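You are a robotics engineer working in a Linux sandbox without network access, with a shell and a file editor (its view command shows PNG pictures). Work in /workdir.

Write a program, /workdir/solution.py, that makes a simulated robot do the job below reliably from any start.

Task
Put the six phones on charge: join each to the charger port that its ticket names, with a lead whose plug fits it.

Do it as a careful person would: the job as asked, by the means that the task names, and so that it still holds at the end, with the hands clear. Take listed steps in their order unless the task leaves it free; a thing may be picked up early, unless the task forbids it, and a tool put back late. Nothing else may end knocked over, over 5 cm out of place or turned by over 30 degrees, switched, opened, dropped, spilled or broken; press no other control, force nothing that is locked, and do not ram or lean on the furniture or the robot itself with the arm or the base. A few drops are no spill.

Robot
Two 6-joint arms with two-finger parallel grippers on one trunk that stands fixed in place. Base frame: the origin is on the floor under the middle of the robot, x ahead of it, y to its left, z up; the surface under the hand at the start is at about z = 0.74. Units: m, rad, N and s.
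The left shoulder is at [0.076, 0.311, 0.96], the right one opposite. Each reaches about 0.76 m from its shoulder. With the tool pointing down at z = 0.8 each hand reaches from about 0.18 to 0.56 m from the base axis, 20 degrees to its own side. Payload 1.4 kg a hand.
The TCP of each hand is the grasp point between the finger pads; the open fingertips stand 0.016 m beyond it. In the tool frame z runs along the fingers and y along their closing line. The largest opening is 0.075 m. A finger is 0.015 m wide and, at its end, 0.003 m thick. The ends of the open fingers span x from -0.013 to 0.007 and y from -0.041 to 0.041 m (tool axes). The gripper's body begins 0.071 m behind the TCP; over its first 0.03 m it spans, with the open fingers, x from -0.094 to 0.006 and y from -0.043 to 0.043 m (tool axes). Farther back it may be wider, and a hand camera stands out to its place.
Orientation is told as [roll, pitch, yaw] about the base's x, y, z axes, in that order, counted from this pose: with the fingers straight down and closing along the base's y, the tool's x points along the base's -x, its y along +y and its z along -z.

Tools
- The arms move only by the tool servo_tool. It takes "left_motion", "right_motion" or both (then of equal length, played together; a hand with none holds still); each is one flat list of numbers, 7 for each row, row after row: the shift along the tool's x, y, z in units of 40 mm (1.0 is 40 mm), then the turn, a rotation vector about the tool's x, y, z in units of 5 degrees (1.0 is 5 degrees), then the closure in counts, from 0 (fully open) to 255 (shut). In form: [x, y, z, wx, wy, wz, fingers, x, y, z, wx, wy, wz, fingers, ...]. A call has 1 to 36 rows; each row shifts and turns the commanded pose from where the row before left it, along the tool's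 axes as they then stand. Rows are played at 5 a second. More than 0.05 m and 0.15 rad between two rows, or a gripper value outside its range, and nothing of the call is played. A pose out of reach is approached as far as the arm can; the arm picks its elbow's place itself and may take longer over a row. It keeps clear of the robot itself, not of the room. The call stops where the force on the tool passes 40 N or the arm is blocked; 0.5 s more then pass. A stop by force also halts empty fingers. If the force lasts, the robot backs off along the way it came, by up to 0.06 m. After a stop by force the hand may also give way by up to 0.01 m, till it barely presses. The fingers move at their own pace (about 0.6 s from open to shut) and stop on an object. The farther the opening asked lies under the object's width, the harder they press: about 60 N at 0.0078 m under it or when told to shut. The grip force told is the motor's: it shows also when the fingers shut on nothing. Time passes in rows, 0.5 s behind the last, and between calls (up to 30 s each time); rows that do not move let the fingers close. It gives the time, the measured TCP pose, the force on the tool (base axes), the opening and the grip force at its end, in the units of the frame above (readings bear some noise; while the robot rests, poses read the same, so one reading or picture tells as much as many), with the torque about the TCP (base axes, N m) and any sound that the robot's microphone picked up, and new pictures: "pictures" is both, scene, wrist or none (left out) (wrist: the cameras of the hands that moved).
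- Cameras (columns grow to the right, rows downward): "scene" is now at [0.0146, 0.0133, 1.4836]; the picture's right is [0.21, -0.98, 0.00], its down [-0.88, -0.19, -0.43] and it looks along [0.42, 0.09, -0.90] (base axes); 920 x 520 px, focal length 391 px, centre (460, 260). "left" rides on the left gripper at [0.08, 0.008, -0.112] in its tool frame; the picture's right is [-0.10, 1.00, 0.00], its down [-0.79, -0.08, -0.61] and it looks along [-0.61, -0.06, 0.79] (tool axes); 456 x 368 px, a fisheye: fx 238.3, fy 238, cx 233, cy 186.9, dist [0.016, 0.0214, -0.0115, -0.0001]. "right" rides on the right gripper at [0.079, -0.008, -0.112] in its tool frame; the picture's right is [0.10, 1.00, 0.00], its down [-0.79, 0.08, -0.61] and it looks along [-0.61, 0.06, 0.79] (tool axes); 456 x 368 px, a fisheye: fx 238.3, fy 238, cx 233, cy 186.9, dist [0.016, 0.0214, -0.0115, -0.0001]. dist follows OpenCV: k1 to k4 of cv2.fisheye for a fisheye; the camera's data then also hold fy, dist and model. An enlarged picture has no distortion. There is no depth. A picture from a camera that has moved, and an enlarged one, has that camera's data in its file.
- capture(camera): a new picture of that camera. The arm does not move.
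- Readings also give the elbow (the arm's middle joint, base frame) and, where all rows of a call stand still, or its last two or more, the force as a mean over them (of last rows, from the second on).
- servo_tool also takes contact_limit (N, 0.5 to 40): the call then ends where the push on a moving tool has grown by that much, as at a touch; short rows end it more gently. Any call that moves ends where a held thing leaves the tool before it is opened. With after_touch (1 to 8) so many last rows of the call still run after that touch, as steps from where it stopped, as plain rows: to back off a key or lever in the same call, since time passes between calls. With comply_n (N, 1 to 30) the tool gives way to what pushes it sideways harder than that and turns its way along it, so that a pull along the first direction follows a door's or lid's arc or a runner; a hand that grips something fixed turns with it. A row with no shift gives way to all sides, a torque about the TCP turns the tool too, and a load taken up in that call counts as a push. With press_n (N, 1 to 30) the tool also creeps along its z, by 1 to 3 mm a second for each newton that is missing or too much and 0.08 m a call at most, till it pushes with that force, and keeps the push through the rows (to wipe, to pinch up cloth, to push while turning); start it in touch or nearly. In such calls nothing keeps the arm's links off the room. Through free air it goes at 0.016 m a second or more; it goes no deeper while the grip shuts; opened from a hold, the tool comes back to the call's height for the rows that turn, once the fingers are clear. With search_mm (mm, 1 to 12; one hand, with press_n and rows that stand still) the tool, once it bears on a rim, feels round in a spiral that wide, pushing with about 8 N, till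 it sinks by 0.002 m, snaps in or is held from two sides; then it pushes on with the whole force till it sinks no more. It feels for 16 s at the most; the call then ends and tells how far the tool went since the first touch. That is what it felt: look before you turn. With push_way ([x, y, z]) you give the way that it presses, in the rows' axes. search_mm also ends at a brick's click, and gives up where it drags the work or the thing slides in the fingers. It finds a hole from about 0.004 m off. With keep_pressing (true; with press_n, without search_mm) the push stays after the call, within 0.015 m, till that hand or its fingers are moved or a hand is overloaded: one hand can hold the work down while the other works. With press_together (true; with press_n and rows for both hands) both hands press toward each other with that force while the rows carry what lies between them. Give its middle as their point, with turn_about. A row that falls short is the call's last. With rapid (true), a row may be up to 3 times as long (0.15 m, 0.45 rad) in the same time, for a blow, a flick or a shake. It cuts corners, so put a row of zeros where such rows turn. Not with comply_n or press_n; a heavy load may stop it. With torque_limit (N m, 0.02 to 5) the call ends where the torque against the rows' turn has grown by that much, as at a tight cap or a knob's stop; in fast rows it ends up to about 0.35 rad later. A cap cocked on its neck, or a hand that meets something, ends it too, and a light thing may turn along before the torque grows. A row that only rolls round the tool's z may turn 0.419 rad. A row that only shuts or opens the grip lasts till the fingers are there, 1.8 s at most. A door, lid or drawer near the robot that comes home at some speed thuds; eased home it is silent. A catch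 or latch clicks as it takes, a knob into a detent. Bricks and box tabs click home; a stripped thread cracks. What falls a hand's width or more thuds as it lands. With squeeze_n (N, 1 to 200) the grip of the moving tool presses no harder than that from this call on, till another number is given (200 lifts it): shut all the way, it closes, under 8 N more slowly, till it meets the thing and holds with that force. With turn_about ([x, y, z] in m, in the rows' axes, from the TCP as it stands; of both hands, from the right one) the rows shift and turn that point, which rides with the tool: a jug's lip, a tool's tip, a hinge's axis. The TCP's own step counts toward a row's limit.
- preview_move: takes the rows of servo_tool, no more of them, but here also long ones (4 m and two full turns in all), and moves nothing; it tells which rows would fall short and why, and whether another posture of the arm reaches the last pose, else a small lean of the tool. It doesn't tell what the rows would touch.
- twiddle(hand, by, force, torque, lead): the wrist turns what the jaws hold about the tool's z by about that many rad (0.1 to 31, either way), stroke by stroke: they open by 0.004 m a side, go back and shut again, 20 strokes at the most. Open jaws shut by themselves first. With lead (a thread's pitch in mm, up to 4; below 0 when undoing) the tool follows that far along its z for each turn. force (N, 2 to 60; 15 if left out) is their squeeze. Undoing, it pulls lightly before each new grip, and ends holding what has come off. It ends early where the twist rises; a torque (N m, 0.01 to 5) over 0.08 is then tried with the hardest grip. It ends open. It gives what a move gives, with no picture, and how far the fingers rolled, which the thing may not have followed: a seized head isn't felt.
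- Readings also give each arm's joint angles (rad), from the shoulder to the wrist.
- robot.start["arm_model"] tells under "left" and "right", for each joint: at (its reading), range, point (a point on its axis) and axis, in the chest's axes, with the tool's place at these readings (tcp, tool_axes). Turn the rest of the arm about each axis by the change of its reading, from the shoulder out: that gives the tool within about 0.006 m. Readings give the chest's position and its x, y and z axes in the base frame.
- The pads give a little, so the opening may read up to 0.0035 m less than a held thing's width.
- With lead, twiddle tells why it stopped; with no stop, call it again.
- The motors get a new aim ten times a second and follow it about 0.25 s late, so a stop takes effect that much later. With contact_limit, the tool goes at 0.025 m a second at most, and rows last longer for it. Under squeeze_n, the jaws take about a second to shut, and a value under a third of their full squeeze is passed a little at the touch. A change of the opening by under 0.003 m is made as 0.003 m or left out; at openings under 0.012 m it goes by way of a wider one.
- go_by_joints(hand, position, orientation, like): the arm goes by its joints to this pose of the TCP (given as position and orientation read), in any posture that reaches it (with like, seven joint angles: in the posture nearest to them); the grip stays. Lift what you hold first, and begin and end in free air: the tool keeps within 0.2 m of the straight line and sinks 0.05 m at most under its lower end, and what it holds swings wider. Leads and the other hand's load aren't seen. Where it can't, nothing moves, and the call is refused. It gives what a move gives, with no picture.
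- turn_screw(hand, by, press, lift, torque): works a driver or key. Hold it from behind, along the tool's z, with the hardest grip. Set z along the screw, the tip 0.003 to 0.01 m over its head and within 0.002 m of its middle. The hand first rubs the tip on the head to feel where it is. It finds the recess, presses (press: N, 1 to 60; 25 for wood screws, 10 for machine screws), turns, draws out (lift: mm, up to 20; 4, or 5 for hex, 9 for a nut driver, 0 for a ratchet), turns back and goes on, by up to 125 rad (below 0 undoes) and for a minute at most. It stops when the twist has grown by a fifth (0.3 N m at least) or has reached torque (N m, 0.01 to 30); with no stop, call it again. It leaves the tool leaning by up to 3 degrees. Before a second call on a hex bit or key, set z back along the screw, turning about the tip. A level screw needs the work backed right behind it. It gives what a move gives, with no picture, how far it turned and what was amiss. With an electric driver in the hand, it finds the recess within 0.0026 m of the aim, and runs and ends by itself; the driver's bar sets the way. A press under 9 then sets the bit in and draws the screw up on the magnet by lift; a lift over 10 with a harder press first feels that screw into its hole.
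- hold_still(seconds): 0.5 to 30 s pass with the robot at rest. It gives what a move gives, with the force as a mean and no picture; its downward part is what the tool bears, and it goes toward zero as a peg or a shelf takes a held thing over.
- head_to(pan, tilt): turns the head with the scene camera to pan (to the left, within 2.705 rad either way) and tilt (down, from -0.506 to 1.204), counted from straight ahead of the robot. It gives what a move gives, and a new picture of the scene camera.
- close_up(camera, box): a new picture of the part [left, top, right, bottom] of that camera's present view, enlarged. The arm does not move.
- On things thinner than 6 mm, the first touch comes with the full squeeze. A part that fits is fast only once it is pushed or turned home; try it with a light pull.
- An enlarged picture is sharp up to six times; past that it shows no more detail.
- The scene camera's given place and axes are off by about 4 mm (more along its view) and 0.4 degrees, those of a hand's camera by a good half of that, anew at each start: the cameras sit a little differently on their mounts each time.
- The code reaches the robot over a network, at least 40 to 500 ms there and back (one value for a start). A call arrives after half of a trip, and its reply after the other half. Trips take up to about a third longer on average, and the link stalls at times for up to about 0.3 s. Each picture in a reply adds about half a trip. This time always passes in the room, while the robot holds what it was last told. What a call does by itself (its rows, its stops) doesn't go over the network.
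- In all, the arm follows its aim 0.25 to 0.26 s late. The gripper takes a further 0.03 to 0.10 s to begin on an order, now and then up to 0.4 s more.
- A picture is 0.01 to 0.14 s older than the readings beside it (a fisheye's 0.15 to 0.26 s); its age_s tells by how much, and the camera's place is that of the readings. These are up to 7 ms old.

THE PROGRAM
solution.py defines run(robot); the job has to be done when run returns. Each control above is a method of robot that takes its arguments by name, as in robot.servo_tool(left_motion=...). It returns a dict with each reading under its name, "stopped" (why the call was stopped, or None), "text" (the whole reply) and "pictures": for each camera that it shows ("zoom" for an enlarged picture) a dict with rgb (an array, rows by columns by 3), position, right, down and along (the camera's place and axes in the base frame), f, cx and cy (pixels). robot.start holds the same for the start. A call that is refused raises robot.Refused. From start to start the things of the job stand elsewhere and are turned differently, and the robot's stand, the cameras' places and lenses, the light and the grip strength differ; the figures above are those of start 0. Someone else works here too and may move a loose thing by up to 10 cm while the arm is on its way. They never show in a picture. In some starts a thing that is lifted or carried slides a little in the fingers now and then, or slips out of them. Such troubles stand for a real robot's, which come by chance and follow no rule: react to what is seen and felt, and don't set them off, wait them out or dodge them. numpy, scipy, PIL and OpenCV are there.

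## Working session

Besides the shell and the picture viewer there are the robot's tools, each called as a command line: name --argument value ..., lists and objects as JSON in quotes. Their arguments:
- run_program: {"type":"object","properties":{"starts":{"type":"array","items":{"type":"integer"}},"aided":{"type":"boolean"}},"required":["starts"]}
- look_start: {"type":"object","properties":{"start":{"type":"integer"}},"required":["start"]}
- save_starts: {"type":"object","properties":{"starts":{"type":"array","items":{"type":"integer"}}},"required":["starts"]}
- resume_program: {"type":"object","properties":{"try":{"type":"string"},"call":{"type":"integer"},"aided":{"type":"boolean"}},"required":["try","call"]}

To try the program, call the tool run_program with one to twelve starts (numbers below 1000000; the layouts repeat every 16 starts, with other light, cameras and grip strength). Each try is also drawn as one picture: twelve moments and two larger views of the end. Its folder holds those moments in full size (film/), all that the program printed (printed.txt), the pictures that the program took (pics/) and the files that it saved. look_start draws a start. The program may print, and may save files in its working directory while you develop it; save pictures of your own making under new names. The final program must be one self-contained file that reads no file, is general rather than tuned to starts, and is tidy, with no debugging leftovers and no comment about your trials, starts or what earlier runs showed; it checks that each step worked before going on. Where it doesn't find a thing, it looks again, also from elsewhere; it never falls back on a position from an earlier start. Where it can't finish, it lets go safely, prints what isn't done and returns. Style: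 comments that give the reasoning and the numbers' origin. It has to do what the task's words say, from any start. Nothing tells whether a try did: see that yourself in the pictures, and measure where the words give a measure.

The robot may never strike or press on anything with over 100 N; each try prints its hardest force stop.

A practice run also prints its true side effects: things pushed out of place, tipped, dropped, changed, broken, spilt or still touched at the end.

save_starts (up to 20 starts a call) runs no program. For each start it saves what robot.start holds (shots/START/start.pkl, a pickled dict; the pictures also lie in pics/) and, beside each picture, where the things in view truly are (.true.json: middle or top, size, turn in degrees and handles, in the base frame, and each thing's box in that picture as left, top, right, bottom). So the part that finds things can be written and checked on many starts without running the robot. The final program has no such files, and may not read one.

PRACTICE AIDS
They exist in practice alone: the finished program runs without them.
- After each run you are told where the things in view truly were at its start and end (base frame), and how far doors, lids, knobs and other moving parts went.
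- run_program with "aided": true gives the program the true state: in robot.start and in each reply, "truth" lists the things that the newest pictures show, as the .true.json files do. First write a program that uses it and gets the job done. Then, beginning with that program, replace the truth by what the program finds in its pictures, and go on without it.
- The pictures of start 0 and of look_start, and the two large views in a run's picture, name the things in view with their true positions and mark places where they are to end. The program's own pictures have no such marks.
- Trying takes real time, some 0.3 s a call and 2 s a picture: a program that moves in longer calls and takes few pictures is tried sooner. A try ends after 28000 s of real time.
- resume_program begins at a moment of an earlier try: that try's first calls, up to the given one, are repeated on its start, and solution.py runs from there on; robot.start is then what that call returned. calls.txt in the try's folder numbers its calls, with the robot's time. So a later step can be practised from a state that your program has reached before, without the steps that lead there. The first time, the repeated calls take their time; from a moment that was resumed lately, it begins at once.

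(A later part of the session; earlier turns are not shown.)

```bash
cd /workdir && wc -l src/*.py && cat solution.py && cat dev/t20.py && cat dev/hv.py
```

```text
  177 src/a_geom.py
  140 src/b_station.py
  124 src/c_scene.py
  148 src/d_plugs.py
  293 src/e_arm.py
  156 src/f_table.py
  288 src/g_hand.py
  230 src/h_job.py
 1556 total
import sys,time; sys.path.insert(0,'/workdir/dev')
import sol
from rec import Rec
import dbg
def run(robot):
    robot=Rec(robot); dbg.install(robot,log=open('log.txt','w')); t0=time.time()
    sol.run(robot)
    print('T %.0f'%(time.time()-t0))
import sys,time; sys.path.insert(0,'dev')
import sol,hv,rec; from sol import *
np.set_printoptions(precision=1,suppress=True,linewidth=200)
R=rec.Replay('runs/025_start3')
ims=[]; log=[]
sol.DBG=lambda *a: log.append(a)
T_=[2,4,6,1,5,3]; C=['teal','black','pink','white','yellow','brown']
for it in hv.items('table'):
    T=hv.table(it); J=Job(R); st=J.head.station=T.station; J.table=T
    for h in J.hands: h.foot=inverse(rigid((540,22,740)))
    J.head.jobs=[(p,st.charger[k-1]) for p,k in zip(st.phones,T_)]
    if it[1]==-37:
        J.look=lambda s:None; log.clear(); print(it[0],J.share_out(),*[f"\n   {a}" for a in log])
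    J.leads=dict(zip(C,J.head.jobs))
    log.clear(); t=time.time(); l=J.worked_loose()
    hs=[a[1] for a in log if a[0]=='hangs']
    plugs=J.loose_plugs(); port=J.next_port(plugs); t=time.time()-t
    s=''
    im=(flatten(T.views,T.PLAN)/T.mat*100).clip(0,255).astype(np.uint8)
    for q,plug in plugs.items():
        cord=T.cord_behind(plug); cl=T.clutter(plug,cord); a=J.approach(plug,cl)
        if a[0] or a[1] or a[2]<7: s+=' %s/%s:%d,%d,%d'%(plug.colour[:3],plug.kind[0],*a)
        for c in cord: cv2.circle(im,tuple(T.cells(c[:3,3]+2*Z).astype(int).tolist()),1,(0,255,0),-1)
        f=plug.footing()@rigid(a[0]*X); w=(plug.shape.width+14)/2
        cv2.polylines(im,[T.cells(carry(f,[(0,-w-3,2),(5,-w-3,2),(5,w+3,2),(0,w+3,2)])).astype(np.int32)],True,(255,0,0),1)
    print(it[0],it[1],'%.0fs'%t,'hang',min(hs,default=-1),[a[0][5:]+a[1] for a in log if a[0].startswith('NOTE')],'next',plugs[port],s)
    if (it[0],it[1]) in [('0',259),('0',467),('2',262),('2',441),('3',316),('3',646),('1',300),('2',556)]: ims.append(im[150:,100:-100][::-1,::-1])
cv2.imwrite('v/a.png',np.vstack([np.hstack(ims[k:k+2]) for k in range(0,len(ims),2)])[...,::-1])
import pickle,glob,cv2,numpy as np,sol
def view(d):
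    v=sol.View.__new__(sol.View); v.rgb=cv2.imdecode(d['png'],1).astype(np.float32)
    for k in('f','centre','size','pose','told'): setattr(v,k,d[k])
    return v
def items(kind,pat='*'):
    for f in sorted(glob.glob(f'/workdir/dev/h_{pat}.pkl')):
        for it in pickle.load(open(f,'rb')):
            if it[0]==kind: yield (f.split('_')[-1][5:-4],)+it[1:]
def table(it):
    run,n,views,ports,tickets=it
    st=sol.Station(); st.tickets=tickets
    for name,kind,y,colour in ports[:6]:
        p=sol.Port(name,kind,y); p.colour=colour; st.phones.append(p)
    for p,q in zip(st.charger,ports[6:]): p.colour=q[3]
    return sol.Table([view(v) for v in views],st)
```

```bash
cd /workdir && cat src/h_job.py
```

```text
# ---------------------------------------------------------------- the job

MAT_SPOTS = [(-125, 215, 0), (-125, -215, 0), (-310, 200, 0), (-310, -200, 0)]  # four enlarged pictures show the mat
TRIES = 10  # for each port


def line_through(*points):
    """Points all along a polyline."""
    return np.vstack([np.linspace(start, end, 20) for start, end in zip(points, points[1:])])


def overlap(line, plug):
    """How much a cord along a line will cover a plug (0 to 1)."""
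    return np.exp(-(np.linalg.norm(line - plug.middle[:2], axis=1).min() / 28) ** 2)


class Job:
    def __init__(self, robot):
        self.head = Head(robot)
        self.hands = [Hand(robot, side) for side in ("left", "right")]
        self.table = None
        self.leads = {}         # colour: the two ports that it is to join
        self.tries = Counter()  # by port
        self.letdowns = []      # sightings at which no plug could be taken

    def look(self):
        self.table = Table([self.head.zoom(spot, 460) for spot in MAT_SPOTS], self.head.station)
        SHOW('image', 'plan', flatten(self.table.views, lattice(np.arange(-330.0, 60), np.arange(-460.0, 460), 5))[::-1, ::-1])

    def share_out(self):
        """Give each phone a lead that fits it, so that the leads have the least way to go."""
        self.look()
        cost = np.zeros((len(COLOURS), len(self.head.jobs)))
        for i, colour in enumerate(COLOURS):
            found = {kind: self.table.sightings(colour, kind) for kind in SHAPES}
            DBG(colour, {kind: [round(float(plug.quality), 2) for plug in found[kind]] for kind in found})
            for j, (phone, port) in enumerate(self.head.jobs):
                for wide, plug in product(found["wide"][:1], found[phone.kind]):
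                    if np.linalg.norm(plug.middle - wide.middle) > 15:
                        way = (plug.middle[1] - phone.place[1]) ** 2 + (wide.middle[1] - port.place[1]) ** 2
                        cost[i, j] = min(cost[i, j], way / 3000 ** 2 - plug.quality)
        leads, jobs = linear_sum_assignment(cost)
        self.leads = {list(COLOURS)[i]: self.head.jobs[j] for i, j in zip(leads, jobs)}
        DBG({colour: job[0].name for colour, job in self.leads.items()})
        return cost[leads, jobs].max() < -0.8

    def worked_loose(self):
        """A port whose plug has been pulled askew, with that plug. Those that have lost theirs count as empty again."""
        for port in self.head.station.filled():
            plug = self.table.at_port(port, port.colour)
            DBG('at', port.name, plug, '%.2f x %.1f a %.1f' % (plug.quality, plug.pose[0, 3], heading(plug.pose) / DEG))
            # A black plug hardly shows before a dark cradle, so that only its cord tells.
            if not self.table.hangs_from(port) or plug.quality < 0.3 and port.colour != "black":
                DBG('NOTE lost', port.name, plug)
                port.colour = None
            elif plug.quality > 0.6 and (plug.pose[0, 3] < -1.3 or abs(heading(plug.pose)) > 2.5 * DEG) and self.tries[port] < TRIES:
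                DBG('NOTE askew', port.name, plug)
                return port, plug
        return None

    def loose_plugs(self):
        """For each empty port the best sighting of its plug."""
        def trust(plug):
            return plug.quality - 0.1 * sum(np.linalg.norm(plug.middle - place) < 12 for place in self.letdowns)

        plugs = {}
        for colour, ports in self.leads.items():
            taken = []
            for port in sorted(ports, key=lambda port: port.kind != "wide"):  # a wide plug passes for any other
                if not port.colour:
                    seen = [plug for plug in self.table.sightings(colour, port.kind)
                            if all(np.linalg.norm(plug.middle - other.middle) > 15 for other in taken)]
                    if seen:
                        plugs[port] = max(seen, key=trust)
                        taken.append(plugs[port])
        return plugs

    def next_port(self, plugs):
        """A lead is finished before the next is begun, and in the order in which the finished ones
        cover the fewest plugs. Plugs near the station count most, as there is least room to get at them.
        A lead that lies on another goes before it, as it would be dragged into a tangle."""
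        def harm(first, later):
            one, other = (port.place[1] for port in self.leads[first])
            laid = line_through((0, one), (-50, one), (-190, (one + other) / 2), (-50, other), (0, other))
            covered = sum((overlap(laid, plug) + overlap(laid - (40, 0), plug)) * (1 + 2 * ramp(plug.middle[0], -110, -50))
                          for plug in plugs.values() if plug.colour == later)
            return covered + 2.5 * any(later in on_top[port] for port in self.leads[first] if port in plugs)

        def first_end_cost(port):
            plug, y = plugs[port], port.place[1]
            laid = line_through((0, y), (-50, y), carry(plug.pose, -220 * X)[:2])
            partners = [other for other in plugs.values() if other.colour == plug.colour and other is not plug]
            return sum(overlap(laid, other) for other in partners) - plug.middle[0] / 150 + self.tries[port]

        def beneath(port):
            solid = self.head.station.plug_in(port)
            return [other for other in ports if other is not port
                    and clearance(grasp_pose(plugs[other].footing()), plugs[other].shape.width + SPARE, solid) < 3]

        on_top = {port: self.table.lying_on(plug) for port, plug in plugs.items()}
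        DBG('ontop', {str(plugs[port]): colours for port, colours in on_top.items() if colours})
        turn = min(self.tries[port] // 3 for port in plugs)  # after three tries the others get their turn
        ports = [port for port in plugs if self.tries[port] // 3 == turn]
        begun = [port for port in ports if any(end.colour for end in self.leads[plugs[port].colour])]
        colours = sorted({plugs[port].colour for port in begun or ports})
        harms = {pair: harm(*pair) for pair in permutations(colours, 2)}
        order = min(permutations(colours), key=lambda order: sum(harms[pair] for pair in combinations(order, 2)))
        port = min((port for port in ports if plugs[port].colour == order[0]), key=first_end_cost)
        for _ in range(3):  # whatever lies right under that port has to be fetched first
            port = next(iter(beneath(port)), port)
        return port

    def approach(self, plug, clutter):
        """Where the fingers can land clear of everything, how far they then have to slide the plug back
        to shed the cords that lie across its nose, and the room that they have."""
        opening, solids = plug.shape.width + SPARE, self.head.station.obstacles()
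        options = []
        for landing in range(-42, 22, 3):
            tool = grasp_pose(plug.footing() @ rigid(landing * X))
            firm = min(clearance(pose, opening - 4, solids) for pose in (tool, grasp_pose(plug.footing())))
            room = min(clearance(tool, opening, clutter), 7) if firm > 1 else firm - 10
            options.append((room - abs(landing) / 15, landing, room))
        _, landing, room = max(options)
        nose = GRIP_AT * plug.shape.length + plug.shape.tip + 8
        x, y, _ = carry(inverse(plug.footing()), clutter).T
        across = x[(x > landing) & (x < nose) & (np.abs(y) < plug.shape.width / 2 + 3)]
        return landing, nose - across.min(initial=nose), room

    def tow_hold(self, port, cord, clutter):
        """The nearest free stretch of a cord that a hand can take: the room there, the hand and the place."""
        solids, options = self.head.station.obstacles(), [(-np.inf, -np.inf, None, None)]
        for (count, footing), hand in product(enumerate(cord[4:]), self.hands):
            for way in (footing, footing @ turned(Z, np.pi)):
                if way[0, 3] < -25 and hand.can_grasp(way) and clearance(grasp_pose(way), CORD + SPARE, solids) > 4:
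                    room = min(clearance(grasp_pose(way), CORD + SPARE, clutter), 5)
                    options.append((room - count / 5 + hand.can_serve(port), room, hand, way))
                    break
        return max(options, key=lambda option: option[0])[1:]

    def tow(self, plug, port, footing):
        """Drag a plug by its cord to a free spot that lies more towards its port."""
        trail = X * min(np.linalg.norm(plug.middle - footing[:3, 3]), 80)
        y = np.clip(port.place[1], plug.middle[1] - 90, plug.middle[1] + 90)
        spots = (spot - trail for spot in self.table.clear_spots(plug.colour, y))
        DBG('NOTE tow', self.busy.side, footing[:3, 3].round()[:2])
        self.busy.tow(footing, next((spot for spot in spots if self.busy.can_grasp(rigid(spot))), footing[:3, 3] - 50 * X))

    def connect(self, plug, port):
        cord = self.table.cord_behind(plug)
        clutter = self.table.clutter(plug, cord)
        landing, slide, room = self.approach(plug, clutter)
        places = [plug.footing() @ rigid(X * shift) for shift in (landing, 0, -slide)]
        hands = [hand for hand in self.hands if hand.can_serve(port) and all(map(hand.can_grasp, places))]
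        DBG('MOVE', plug, plug.middle.round()[:2], round(heading(plug.pose) / DEG), port.name, [hand.side for hand in hands], 'q%.2f' % plug.quality, 'land %d slide %.0f room %.0f' % (landing, slide, room))
        # A plug that is hemmed in is towed; as it may spring back, each other try is made all the same.
        barred, tries = not hands or room < -15, self.tries[port]
        if barred or room < 1 and tries % 2 == 1 or tries in (5, 8):
            room, self.busy, footing = self.tow_hold(port, cord, clutter)
            if room > 0 or barred and self.busy:
                return self.tow(plug, port, footing)
            if barred:
                self.letdowns.append(plug.middle)
                raise Setback(f"neither the {plug} nor its cord can be reached")
        self.busy = max(hands, key=lambda hand: hand.sign * (plug.middle[1] + port.place[1]))
        try:
            self.busy.pick(plug, landing, slide)
        except Setback:
            self.letdowns.append(plug.middle)
            raise
        self.busy.insert(port)

    def reseat(self, plug, port):
        self.busy = max(self.hands, key=lambda hand: (hand.can_serve(port), hand.sign * port.place[1]))
        DBG('MOVE', plug, 'reseat', port.name, [self.busy.side])
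        self.busy.unplug(plug)
        port.colour = None
        self.busy.insert(port)

    def attempt(self, step, plug, port):
        """Run one step, and leave the hand empty and parked whatever comes of it."""
        self.tries[port] += 1
        self.busy = None
        try:
            step(plug, port)
        except Setback as setback:
            DBG('SETBACK', setback)
            if self.busy and self.busy.plug:
                with suppress(Setback):
                    self.busy.put_down(self.table.clear_spots(plug.colour, port.place[1]))
        if self.busy:
            self.busy.withdraw()

    def prepare(self):
        for hand in self.hands:
            hand.park()
        if not any(self.head.survey() and self.share_out() for _ in range(3)):
            raise Setback("the charger, six phones and their leads were not all found")
        for hand in self.hands:
            try:
                hand.calibrate(self.head)
            finally:
                hand.withdraw()

    def work(self):
        while True:
            self.look()
            loose = self.worked_loose()
            if loose:
                self.attempt(self.reseat, loose[1], loose[0])
                continue
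            plugs = {port: plug for port, plug in self.loose_plugs().items() if self.tries[port] < TRIES}
            if not plugs:
                return
            port = self.next_port(plugs)
            self.attempt(self.connect, plugs[port], port)


def run(robot):
    job = Job(robot)
    try:
        job.prepare()
        job.work()
    except Setback as setback:
        print("Not done:", setback)
    for phone, port in job.head.jobs:
        if not (phone.colour and port.colour):
            print(f"Not done: {phone.name} is not joined to {port.name}.")
    DBG('DONE', len(job.head.station.filled()))
```

```bash
cd /workdir && cat src/g_hand.py
```

```text
# ---------------------------------------------------------------- handling a plug

TILT = 30 * DEG  # forward, so that the hand reaches the ports and its fingers clear the charger's top
CLEAR = 110.0    # height of the TCP on its way across the table
CARRY = 70.0     # and with a plug, so as to lift little of the lead
SPARE = 14.0     # the fingers come down open by this much more than what they are to take
CORD = 4.0       # a cord's thickness
PLOUGH = 5.0     # at this height the fingertips pass over a cord on the mat, where lower down they would drag it
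RUB = 3.5        # N, the push under which the tip is rubbed over a port
HOME = 21.0      # N, the push that seats every kind of plug; from about 26 N the arm counts as blocked
# The pads fix a plug sideways. The mat gives its height and pitch at the grasp, but it may slide later.
AT_GRASP = spread((4, 0.3, 1.2), (3, 3, 1.5))
AFTER_CARRYING = spread((3, 0.3, 2.5), (3, 5, 1.5))


def grasp_pose(footing):
    """The tool pose with the fingertips on either side of a place, in line with its heading."""
    return hand_pose(footing[:3, 3], heading(footing), TILT) @ rigid(-FINGERTIP)


def raised(pose, height):
    return rigid(Z * (height - pose[2, 3])) @ pose


class Hand(Arm):
    """An arm at work: picks a plug off the mat, keeps track of how it sits, and plugs it in."""

    def __init__(self, robot, side):
        super().__init__(robot, side)
        self.station = None
        self.mat = None      # the mat's colour in this hand's camera
        self.plug = None     # what the fingers hold, its pose in the camera's frame
        self.grasped = None  # that pose as it was at the grasp

    def calibrate(self, head):
        """Look at the station from all round, so that the filter learns the arm's errors."""
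        self.station, self.foot = head.station, head.correction
        mirror = np.array([1, self.sign, 1])
        self.move(hand_pose(mirror * (-150, 200, 130), 0, TILT), hold=0)
        for place in ((-100, 20, 75), (-125, 50, 90), (-90, 0, 100), (-140, 20, 70)):
            self.move(hand_pose(mirror * place, 0, TILT))
            if self.locate(self.look((10, 0, 40), 260), self.station):
                break
        else:
            raise Setback(f"the {self.side} hand's camera does not find the charger")
        for place in ((-50, 0, 56), (-44, 17, 54), (-52, 34, 60)):
            self.move(hand_pose(mirror * place, 0, TILT))
            self.locate(self.look((0, 0, 35), 240), self.station)
            view = self.look(carry(self.pose, (0, 0, 10)), 110)
            self.locate(view, self.station)
            if self.find_fingertips(view):
                break
        for place, yaw, aim in (((-60, 250, 60), 0, 250), ((-140, 200, 60), -35, 60), ((-130, 60, 60), 35, 170)):
            self.move(hand_pose(mirror * place, self.sign * yaw * DEG, TILT))
            view = self.look(mirror * (10, aim, 35), 240)
            self.locate(view, self.station)
        under = carry(self.pose @ rigid(turn=FINGERS_DOWN) @ turned(Y, TILT), lattice(np.arange(10, 60), np.arange(-25, 25), 0))
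        self.mat = np.median(flatten([view], under * (1, 1, 0)).reshape(-1, 3), axis=0)
        DBG('mat', self.mat)

    def can_grasp(self, footing):
        return all(self.reaches(raised(grasp_pose(footing), height)) for height in (15, CARRY))

    def can_serve(self, port):
        return self.reaches(grasp_pose(rigid(port.place + (-18, 0, -4))))

    def hover(self, goal, opening, height):
        """Come from the side to a height above a pose, and take the bearings there."""
        self.park()
        self.closure = 255 * (1 - opening / FULL_OPENING)
        self.move(raised(goal, CLEAR), raised(goal, height))
        ahead = carry(goal, FINGERTIP) * (1, 1, 0) + (50, 0, 30)
        self.locate(self.look(ahead, 260), self.station)

    def find(self, plug, error):
        """Correct a plug's pose, which may be off by some mm, with the hand's camera."""
        view = self.look(plug.middle, 70)
        pose, _, share = fit_plug(view, self.mat, plug.colour, plug.kind, plug.pose, spread((error, error, 1.2), (3, 3, 5)),
                                  (2 * error, 1.3 * error, 0.7 * error, 1, 0.6), self.fingers())
        DBG('see', plug, 'share %.2f' % share, as_six(inverse(plug.pose) @ pose) / np.r_[1, 1, 1, [DEG] * 3])
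        if share < 0.35:
            raise Setback(f"the {plug} is not where it was seen")
        plug.pose = pose

    def land(self, goal):
        """Set the fingertips down on the mat, which is the surest way to get their height right."""
        self.move(rigid(-2 * Z) @ goal, speed=8, hold=0)
        self.press(rigid(-2 * Z) @ goal, FINGERTIP, [-2 * Z], hold=2)
        DBG('down', as_six(inverse(goal) @ self.pose) / np.r_[1, 1, 1, [DEG] * 3], 'z', carry(self.pose, FINGERTIP)[2])

    def pick(self, plug, landing, slide):
        """Take a plug off the mat. To get past other cords the fingers may land so far ahead of their
        place and plough to it, and then slide the plug back by so much before they lift it."""
        def landing_pose():
            return grasp_pose(plug.footing() @ rigid(landing * X))

        self.hover(landing_pose(), plug.shape.width + SPARE, 52)
        self.find(plug, 3)
        self.move(raised(landing_pose(), 30))
        self.find(plug, 1.5)
        self.move(raised(landing_pose(), 30))
        if landing:
            self.move(rigid(PLOUGH * Z) @ landing_pose(), rigid(PLOUGH * Z) @ grasp_pose(plug.footing()), speed=8)
            self.find(plug, 3)
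        self.land(grasp_pose(plug.footing()))
        self.close_on(plug)
        self.lift(slide)

    def unplug(self, plug):
        """Take a plug that hangs in its port out again."""
        def goal():
            return grasp_pose(rigid(Z * (plug.middle[2] - plug.shape.height / 2)) @ plug.footing())

        self.hover(goal(), plug.shape.width + 9, CARRY)  # the neighbours leave no more room
        self.find(plug, 2)
        self.move(rigid(12 * Z) @ goal())
        self.find(plug, 1)
        self.move(rigid(12 * Z) @ goal(), goal(), speed=5)
        self.close_on(plug)
        self.move(rigid(-(plug.shape.tip + 20) * plug.pose[:3, 0]) @ self.pose, speed=8, hold=0)

    def close_on(self, plug):
        shape = plug.shape
        self.grip(0)
        DBG('grip', self.opening)
        # A plug that has rolled on its side is taken all the same: laid down elsewhere, it rolls back.
        if not shape.height - 3 < self.opening < shape.width + 0.5:
            raise Setback(f"the fingers closed on something else than the {plug}")
        # The pads turn the plug into line with them and to their middle, and the fingertips are level with its underside.
        hand = self.pose
        pitch = -np.arcsin(plug.pose[2, 0])
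        spot = carry(hand, carry(inverse(hand), plug.middle) * (1, 0, 1))
        spot[2] = carry(hand, FINGERTIP)[2] + shape.height / 2 + abs(pitch) * shape.length / 2
        lying = rigid(spot) @ turned(Z, np.arctan2(-hand[0, 1], hand[1, 1])) @ turned(Y, pitch) @ rigid(-shape.middle)
        self.plug = Plug(plug.colour, plug.kind, inverse(self.camera(self.errors)) @ lying)
        self.grasped = self.plug.pose
        self.measure(AT_GRASP)
        self.grasped = self.plug.pose

    def lift(self, slide):
        pose = self.pose
        if slide:
            pose = rigid(PLOUGH * Z - slide * np.cross(pose[:3, 1], Z)) @ pose
            self.move(pose, speed=12, hold=0)
        self.move(raised(pose, CARRY), speed=20, hold=0)

    def tow(self, footing, spot):
        """Take a cord at a place, draw its plug out backwards, and lay it down at a spot."""
        goal = grasp_pose(footing)
        self.hover(goal, CORD + SPARE, 52)
        self.move(raised(goal, 30))
        self.land(goal)
        self.grip(0)
        DBG('NOTE tow grip', self.opening)
        self.lift(50)
        goal = grasp_pose(rigid(spot + 2 * Z))
        self.move(raised(goal, CARRY), goal, speed=20)
        self.let_go()

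    def held(self):
        """The held plug's pose in the station frame."""
        return self.camera(self.errors) @ self.plug.pose

    def holding_at(self, pose):
        """The tool pose that puts the held plug at a pose."""
        return pose @ inverse(self.held()) @ self.pose

    def measure(self, doubt):
        """Find how the plug sits in the fingers. A pin plug is round to the touch and may sit at any roll."""
        plug = self.plug
        view = self.look(carry(self.held(), plug.shape.middle), 45)
        guess = view.pose @ self.grasped
        fits = [fit_plug(view, self.mat, plug.colour, plug.kind, guess @ turned(X, roll * DEG), doubt + spread(0, (8 * bool(roll), 0, 0)),
                         (4, 2.5, 1.5, 0.8, 0.5, 0.5), self.fingers(0.1), shaded=True)
                for roll in ((0, -22, 22, 45) if plug.kind == "pin" else (0,))]
        pose, left, plug.quality = max(fits, key=lambda fit: fit[2])
        DBG('in hand share %.2f' % plug.quality, as_six(inverse(guess) @ pose) / np.r_[1, 1, 1, [DEG] * 3], np.array([fit[2] for fit in fits]))
        if plug.kind == "pin":
            pose = pose @ turned(X, -as_six(inverse(guess) @ pose)[3])
        plug.pose = inverse(view.pose) @ pose

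    def tip(self, port):
        """Where the held plug's tip is, counted from a port's mouth."""
        return carry(self.held(), self.plug.shape.tip * X) - port.place

    def sight(self, port, width):
        shape = self.plug.shape
        view = self.look(port.place if width > 100 else carry(self.held(), (-5, 0, 3)), width)
        body = corners((-shape.length - 15, 1), (-shape.width / 2 - 1, shape.width / 2 + 1), (-shape.height / 2 - 0.3, shape.height / 2 + 0.3))
        self.locate(view, self.station, [carry(self.held(), solid) for solid in (body, shape.metal)], least=7)

    def at_port(self, port, x, y=0.0, z=0.0):
        """The tool pose that holds the plug straight with its tip so far from a port's mouth."""
        return self.holding_at(rigid(port.place + (x - self.plug.shape.tip, y, z)))

    def lean(self, goal, forces, towards=None):
        point = carry(inverse(self.pose) @ self.held(), self.plug.shape.tip * X)
        return self.press(goal, point, forces, towards)

    def scrub(self, port, half_width, top):
        """Rub the tip up the face in a zigzag under a light push, till it is read at a height. It is
        tapered, so that it drops into the mouth where it passes within a millimetre, and then stays there."""
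        forward, sideways, upwards, high = RUB, {1: 0.8, -1: -0.8}, 0.0, 0
        for count, z in enumerate(np.arange(-2.6, top + 3, 0.6)):
            side = (-1) ** count
            y, force = side * half_width, np.array([forward, sideways[side], upwards])
            if not self.lean(self.at_port(port, 0.5, y, z), [force] * 2, self.at_port(port, 0.5, y, z + 1.5)):
                return
            tip = self.tip(port)
            DBG('scrub %.1f %.1f' % (y, z), tip, force)
            # The forces make up for the tip's friction and for what the joints' lag is off by.
            sideways[side] = np.clip(sideways[side] + 0.15 * (y - tip[1]), -2.5, 2.5)
            upwards = np.clip(upwards + 0.15 * (z - tip[2]), -2.5, 2.5)
            forward = min(forward + 0.8 * (tip[0] < -1), 2 * RUB)
            high += tip[2] > top and z > top - 1
            if tip[0] > 4.5 or high == 2:
                return

    def push(self, port, force):
        """Push towards home and ease off again, all in one call: a pause under load counts as blocked."""
        forces = np.r_[np.linspace(RUB, force, 7), force, np.linspace(force, 1, 4)[1:]]
        self.lean(self.at_port(port, self.plug.shape.tip - 2), np.outer(forces, X))
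        DBG('pushed', force, self.tip(port))

    def present(self, port):
        """Hold the plug against the mat, short of its port, and check that it sits well enough to go in."""
        shape = self.plug.shape
        y = self.sign * max(self.sign * port.place[1], -30)  # the far ports are at the end of the arm's reach
        self.move(hand_pose((-105, y, CARRY), 0, 15 * DEG))
        self.jump(self.command)
        if self.opening < shape.width - 2.6:  # the pads give by about a millimetre
            raise Setback(f"the {self.plug} is on its side or has slipped")
        self.measure(AFTER_CARRYING)
        home = self.at_port(port, shape.tip)
        face = lattice(0, np.arange(-20, 21) + port.place[1], CHARGER_TOP if port in self.station.charger else PHONE_TOP)
        DBG('room', clearance(home, self.opening, face), 'tilt', np.arcsin(home[0, 2]) / DEG, 'roll', np.arcsin(home[2, 1]) / DEG)
        if (self.plug.quality < 0.3 or abs(np.arcsin(home[0, 2]) - TILT) > 15 * DEG or not self.reaches(home, 0.3)
                or clearance(home, self.opening, face) < 0):
            raise Setback(f"the {self.plug} sits badly in the fingers")

    def insert(self, port):
        """Plug in what the fingers hold. The port's catch snaps as it takes, which is the proof."""
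        for attempt, top in enumerate(np.array([0, 1.3, -0.5, 2.5]) + {"wide": 0.5, "small": 0.7, "pin": 1.5}[port.kind]):
            self.present(port)
            self.move(self.at_port(port, -35, 0, 15), self.at_port(port, -12, 0, 0))
            self.sight(port, 230)
            self.move(self.at_port(port, -4, 1.5 * self.sign, -2.5), speed=6)
            self.sight(port, 70)
            DBG('before', self.tip(port))
            self.move(self.at_port(port, -1, 0, -3), hold=0)
            self.heard.clear()
            self.scrub(port, 2.5 + 0.4 * attempt, top)
            self.push(port, HOME + attempt)
            DBG('RESULT', self.plug, attempt, self.tip(port), "snap" in self.heard)
            if "snap" in self.heard:
                port.colour = self.plug.colour
                self.let_go()
                return
            self.move(self.at_port(port, -15), speed=8, hold=0)
        raise Setback(f"the {self.plug} does not go into {port.name}")

    def put_down(self, spots):
        """Lay the held plug on the mat, at the first of some spots that is within reach."""
        shape = self.plug.shape
        if self.held()[2, 3] > 15:
            goals = (self.holding_at(rigid(spot + Z * (shape.height / 2 + 1) - shape.middle)) for spot in spots)
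            goal = next((goal for goal in goals if self.reaches(goal) and self.reaches(raised(goal, CARRY))), None)
            if goal is not None:
                back = rigid(-25 * X * (self.held()[0, 3] > -25)) @ self.pose  # it may stick in a port
                self.move(back, raised(back, CARRY), raised(goal, CARRY), goal, speed=20)
        self.let_go()

    def let_go(self):
        """Open no wider than needed, as the cradles' posts stand close by, and rise off the plug."""
        self.plug = None
        self.press(self.pose, FINGERTIP, [0 * X])
        self.grip(self.opening + 6)
        self.move(rigid((-5, 0, 30)) @ self.pose, speed=10, hold=0)

    def withdraw(self):
        """Get clear with empty fingers, from wherever the hand is."""
        self.plug = None
        if self.closure == 255:
            self.grip(self.opening + 6)
        self.play([rigid(Z * max(0, CLEAR - self.pose[2, 3]) - 10 * X) @ self.command], hold=0)
        self.park()
```

```bash
cd /workdir && cat src/a_geom.py src/b_station.py
```

```text
"""Put six phones on charge.

HEADER
"""
from collections import Counter
from contextlib import suppress
from itertools import combinations, permutations, product

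import cv2
import numpy as np
from scipy import ndimage
from scipy.linalg import block_diag
from scipy.optimize import linear_sum_assignment
from scipy.spatial.transform import Rotation

DEG = np.pi / 180
X, Y, Z = np.eye(3)


class Setback(Exception):
    """A step did not work out; the hand has to let go and the table be looked at anew."""


# ---------------------------------------------------------------- geometry

def rigid(shift=(0, 0, 0), turn=np.eye(3)):
    pose = np.eye(4)
    pose[:3, :3], pose[:3, 3] = turn, shift
    return pose


def turned(axis, angle):
    return rigid(turn=Rotation.from_rotvec(np.multiply(axis, angle)).as_matrix())


def motion(six):
    """The pose that a shift and a rotation vector stand for."""
    return rigid(six[:3], Rotation.from_rotvec(six[3:]).as_matrix())


def as_six(pose):
    return np.r_[pose[:3, 3], Rotation.from_matrix(pose[:3, :3]).as_rotvec()]


def inverse(pose):
    return rigid(-pose[:3, :3].T @ pose[:3, 3], pose[:3, :3].T)


def carry(pose, points):
    return np.asarray(points, float) @ pose[:3, :3].T + pose[:3, 3]


def between(start, end, part):
    """The pose so far along the straight way from start to end."""
    return start @ motion(as_six(inverse(start) @ end) * part)


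def heading(pose):
    return np.arctan2(pose[1, 0], pose[0, 0])


def spread(mm, degrees):
    """Covariance of a pose from the standard deviations of its shifts and turns."""
    return np.diag(np.r_[np.ones(3) * mm, np.ones(3) * degrees * DEG] ** 2)


def corners(xs, ys, zs):
    return np.array([(x, y, z) for x in xs for y in ys for z in zs], float)


# ---------------------------------------------------------------- pictures

class View:
    """A pinhole picture. `told` is the camera's pose as the robot gives it, `pose` the best
    guess of it in the station frame; its axes are the picture's right, down and along."""

    def __init__(self, picture, correction=np.eye(4)):
        self.rgb = picture["rgb"].astype(np.float32)
        self.f = picture["f"]
        self.centre = np.array([picture["cx"], picture["cy"]]) - 0.5
        self.size = np.array(self.rgb.shape[1::-1])
        self.told = camera_pose(picture)
        self.pose = correction @ self.told

    def pixels(self, seen):
        """Pixels of points given in the camera's frame."""
        return self.centre + self.f * seen[..., :2] / np.maximum(seen[..., 2:], 1.0)

    def project(self, points):
        return self.pixels(carry(inverse(self.pose), points))

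    def inside(self, pixels, margin=0):
        return np.all((pixels >= margin) & (pixels <= self.size - 1 - margin), axis=-1)

    def cover(self, solids):
        """Mask of what convex solids hide; each is given by its corners in the station frame."""
        mask = np.zeros(self.rgb.shape[:2], np.uint8)
        for solid in solids:
            cv2.fillConvexPoly(mask, cv2.convexHull(self.project(solid).round().astype(np.int32)), 1)
        return mask


def camera_pose(picture):
    axes = np.column_stack([picture["right"], picture["down"], picture["along"]])
    return rigid(1000 * np.asarray(picture["position"]), Rotation.from_matrix(axes).as_matrix())


def sample(image, pixels):
    pixels = pixels.astype(np.float32)
    return cv2.remap(image, pixels[..., 0], pixels[..., 1], cv2.INTER_LINEAR, borderMode=cv2.BORDER_REPLICATE)


def lattice(xs, ys, zs):
    """Points of a plane, one of the three being a single number; rows and columns as given."""
    return np.stack(np.meshgrid(xs, ys, zs, indexing="ij"), -1).squeeze()


def flatten(views, points):
    """Picture of a lattice of points, each from the view that has it farthest from its border."""
    image = np.zeros(points.shape[:2] + (3,), np.float32)
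    best = np.zeros(points.shape[:2])
    for view in views:
        pixels = view.project(points)
        room = np.minimum(pixels, view.size - 1 - pixels).min(-1)
        image[room > best] = sample(view.rgb, pixels)[room > best]
        best = np.maximum(best, room)
    return image


def profiles(image, pixels, normals, reach):
    """The image along each normal, in steps of a pixel, averaged a little along the edge."""
    line = pixels[:, None] + normals[:, None] * np.arange(-reach, reach + 1)[:, None]
    side = normals[:, None, ::-1] * (1, -1)
    return np.mean([sample(image, line + side * k) for k in (-1.5, 0, 1.5)], axis=0)


def steepest(slope, fit_to_be_edge, reach):
    """Offset of the steepest allowed place within reach of each profile's middle; nan for none."""
    offsets = np.arange(slope.shape[1]) - slope.shape[1] // 2
    before, after = np.roll(slope, 1, 1), np.roll(slope, -1, 1)
    peak = (slope >= before) & (slope > after) & fit_to_be_edge & (np.abs(offsets) <= reach)
    worth = np.where(peak, slope / (1 + (offsets / reach) ** 2), 0)
    at = np.arange(len(slope)), worth.argmax(1)
    vertex = (before[at] - after[at]) / np.minimum(2 * (before[at] + after[at] - 2 * slope[at]), -1e-6)
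    return np.where(worth[at] > 0, offsets[at[1]] + vertex, np.nan)


def fit_pose(view, guess, doubt, outline, find, reaches, noise, change=np.zeros(6)):
    """Fit a thing's edges to a picture, by robust least squares with the guess as a prior.

    guess: the thing's pose in the camera's frame; doubt: its covariance, in the thing's frame.
    outline(pose) gives points on edges (thing's frame), their normals in the picture and tags;
    find(pixels, normals, tags, reach) how far along its normal each edge is seen.
    reaches: how far to look in each round (mm); noise: the error of one such sighting (mm).
    Returns the correction of the guess, its covariance, the points and which of them agree.
    """
    # A seventh unknown is how far blur and glare push all edges outwards.
    prior, change = np.linalg.inv(block_diag(doubt, 0.08 ** 2)), np.r_[change, 0]
    for reach in reaches:
        pose = guess @ motion(change[:6])
        points, normals, tags = outline(pose)
        if len(points) == 0:
            return change[:6], doubt, points, np.zeros(0, bool)
        seen = carry(pose, points)
        scale = view.f / seen[:, 2]
        offsets = find(view.pixels(seen), normals, tags, max(2, round(reach * np.median(scale))))
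        found = np.isfinite(offsets)
        across = np.c_[normals, -np.sum(normals * seen[:, :2], 1) / seen[:, 2]] @ pose[:3, :3]
        slopes = np.c_[across, np.cross(points, across), np.ones(len(points))]
        wanted = np.nan_to_num(offsets) / scale + slopes[:, :6] @ change[:6]
        fine = max(0.15, 0.5 / np.median(scale))  # neither model nor picture is better than this
        for width in np.maximum(fine, reach * np.array([1, 0.5, 0.3, 0.2, 0.2])):
            weights = found / (1 + ((wanted - slopes @ change) / width) ** 2) / noise ** 2
            known = prior + slopes.T @ (slopes * weights[:, None])
            change = np.linalg.solve(known, slopes.T @ (weights * wanted))
    agree = found & (np.abs(wanted - slopes @ change) < 2.5 * fine)
    return change[:6], np.linalg.inv(known)[:6, :6], points, agree


# ---------------------------------------------------------------- the station

# Sizes of the equipment, measured from pictures.
PORT_HEIGHT = 30.0                       # every port, on the charger and on the cradled phones
PORT_PITCH = 34.0
CHARGER_TOP, CHARGER_HALF = 50.0, 106.0
NUMBER_X, NUMBER_HALF = 21.85, (16.5, 14.0)  # black number plates on the charger's top
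PHONE_TOP = 36.7
TICKET_HALF = (20.1, 19.1)
OPENING = {"wide": (6.7, 2.9), "small": (4.5, 1.45), "pin": (1.9, 1.9)}  # half width, half height


class Port:
    def __init__(self, name, kind, y):
        self.name, self.kind = name, kind
        self.place = np.array([0.0, y, PORT_HEIGHT])
        self.colour = None  # of the lead that is plugged in

    def edges(self):
        half_width, half_height = OPENING[self.kind]
        if self.kind != "pin":
            return panel_edges(self.place, Y * half_width, Z * half_height, 1)
        angles = np.arange(32) * np.pi / 16
        out = np.outer(np.cos(angles), Y) + np.outer(np.sin(angles), Z)
        return np.hstack([self.place + out * half_width, out, np.cross(out, X), np.ones((32, 1))])


def panel_edges(middle, first, second, sign):
    """Samples of a rectangle's edges, kept off its corners: rows of point, outward direction,
    direction along the edge, and +1 where the outside is the brighter side, else -1."""
    rows = []
    for out, along in ((first, second), (-first, second), (second, first), (-second, first)):
        length = np.linalg.norm(along)
        for part in np.linspace(-0.65, 0.65, 7 if length > 4 else 4):
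            rows.append(np.r_[middle + out + part * along, out / np.linalg.norm(out), along / length, sign])
    return np.array(rows)


class Station:
    """The charger and the phones in a row with it, as edges that a camera can be located by."""

    def __init__(self):
        self.charger = [Port(f"charger port {k + 1}", "wide", (2.5 - k) * PORT_PITCH) for k in range(6)]
        self.phones = []   # their ports
        self.tickets = []  # middles, in the order of the phones

    def filled(self):
        return [port for port in self.charger + self.phones if port.colour]

    def obstacles(self):
        """Points on what the fingers can run into: the top edge of the charger and the phones, the
        cradles' posts, which stand out by 8 mm on either side of a phone's port, and the plugs that are in."""
        ys = np.arange(-450.0, 450, 2)
        aside = np.abs(ys[:, None] - [port.place[1] for port in self.phones]).min(1)
        edge = np.c_[-8 * ((aside > 17) & (aside < 32)), ys, np.where(np.abs(ys) < CHARGER_HALF, CHARGER_TOP, PHONE_TOP)]
        return np.vstack([edge] + [self.plug_in(port) for port in self.filled()])

    @staticmethod
    def plug_in(port):
        """Points on the plug that sits, or will sit, in a port, with its stiff sleeve."""
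        return port.place + corners(np.arange(-36, 0, 4), np.array([-0.5, 0, 0.5]) * SHAPES[port.kind].width, (-4, 4))

    def edges(self):
        plates = [panel_edges(np.array([NUMBER_X, port.place[1], CHARGER_TOP]),
                              X * NUMBER_HALF[0], Y * NUMBER_HALF[1], 1) for port in self.charger]
        tickets = [panel_edges(middle, X * TICKET_HALF[0], Y * TICKET_HALF[1], -1) for middle in self.tickets]
        return np.vstack(plates + tickets + [port.edges() for port in self.charger + self.phones if not port.colour])

    def locate(self, view, doubt, hidden=()):
        """Correct view.pose by the edges in sight. Returns the covariance left and the number
        of edge samples that agree, with the share that they make up of those in sight."""
        edges = self.edges()
        mask = view.cover(hidden)
        pixels = view.project(edges[:, :3])
        edges = edges[view.inside(pixels, 5) & (sample(mask, pixels[None])[0] == 0)]
        if len(edges) < 8:
            return doubt, 0, 0.0
        guess = inverse(view.pose)
        change, left, _, agree = fit_edges(view, guess, edges, doubt, (3.0, 2.0, 1.2, 0.7, 0.5),
                                           rough_change(view, edges, doubt))
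        view.pose = inverse(guess @ motion(change))
        return left, agree.sum(), agree.mean()


def edge_normals(view, pose, edges):
    """Pixels of edge samples and their normals in the picture, pointing to the brighter side."""
    pixels, out, along = (view.pixels(carry(pose, edges[:, :3] + 0.1 * step))
                          for step in (0, edges[:, 3:6], edges[:, 6:9]))
    normals = (along - pixels)[:, ::-1] * (1, -1)
    normals *= (np.sign(np.sum(normals * (out - pixels), 1)) * edges[:, 9])[:, None]
    return pixels, normals / (np.linalg.norm(normals, axis=1, keepdims=True) + 1e-12)


def fit_edges(view, guess, edges, doubt, reaches, change=np.zeros(6)):
    grey = view.rgb.mean(2)

    def outline(pose):
        return edges[:, :3], edge_normals(view, pose, edges)[1], None

    def find(pixels, normals, _, reach):
        line = profiles(grey, pixels, normals, reach + 4)
        slope = ndimage.gaussian_filter1d(line, 1.0, order=1)
        return steepest(slope, slope > 2.0 + 0.03 * line, reach)  # well above the cameras' grain

    return fit_pose(view, guess, doubt, outline, find, reaches, 0.4, change)


def rough_change(view, edges, doubt):
    """Where the edges fit the picture best, of all shifts, rolls and distances that the doubt allows.
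    The search is done at one pixel to the millimetre."""
    guess, points = inverse(view.pose), edges[:, :3]
    middle, ahead = points.mean(0), view.pose[:3, 2]
    shrink = min(1.0, carry(guess, middle)[2] / view.f)
    slopes = np.stack([(view.pixels(carry(guess @ motion(step), points)) - view.project(points)) / 1e-4
                       for step in 1e-4 * np.eye(6)], -1)
    reach = int(np.clip(3 * shrink * np.sqrt(np.trace(slopes.mean(0) @ doubt @ slopes.mean(0).T)), 3, 45))
    roll_steps = int(2.5 * np.sqrt(ahead @ doubt[3:, 3:] @ ahead) / DEG)
    towards = np.r_[ahead, np.cross(middle, ahead)]
    range_step = 0.025 * carry(guess, middle)[2]
    range_steps = int(2.5 * np.sqrt(towards @ doubt @ towards) / range_step)

    grey = np.log(cv2.resize(view.rgb.mean(2), None, fx=shrink, fy=shrink, interpolation=cv2.INTER_AREA) + 40)
    rise = np.stack([ndimage.gaussian_filter(grey, 1.0, order=order) for order in ((0, 1), (1, 0))], -1)
    rise = np.pad(np.clip(rise, -0.1, 0.1), ((2 * reach,) * 2, (2 * reach,) * 2, (0, 0)))
    windows = np.lib.stride_tricks.sliding_window_view(rise, (2 * reach + 1,) * 2, axis=(0, 1))
    best, wanted = -np.inf, None
    for roll in np.arange(-roll_steps, roll_steps + 1) * DEG:
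        for farther in np.arange(-range_steps, range_steps + 1) * range_step:
            pose = guess @ rigid(middle + ahead * farther) @ turned(ahead, roll) @ rigid(-middle)
            pixels, normals = edge_normals(view, pose, edges)
            u, v = np.clip(((pixels + 0.5) * shrink).astype(int) + reach, 0, np.array(windows.shape[1::-1]) - 1).T
            score = np.tensordot(normals.astype(np.float32), windows[v, u], 2)
            if score.max() > best:
                shift = np.array(np.unravel_index(score.argmax(), score.shape)[::-1]) - reach
                best, wanted = score.max(), pixels + shift / shrink
    slopes, weight = slopes.reshape(-1, 6), 10 * shrink ** 2 / len(points)
    return np.linalg.solve(np.linalg.inv(doubt) + weight * slopes.T @ slopes,
                           weight * slopes.T @ (wanted - view.project(points)).ravel())
```

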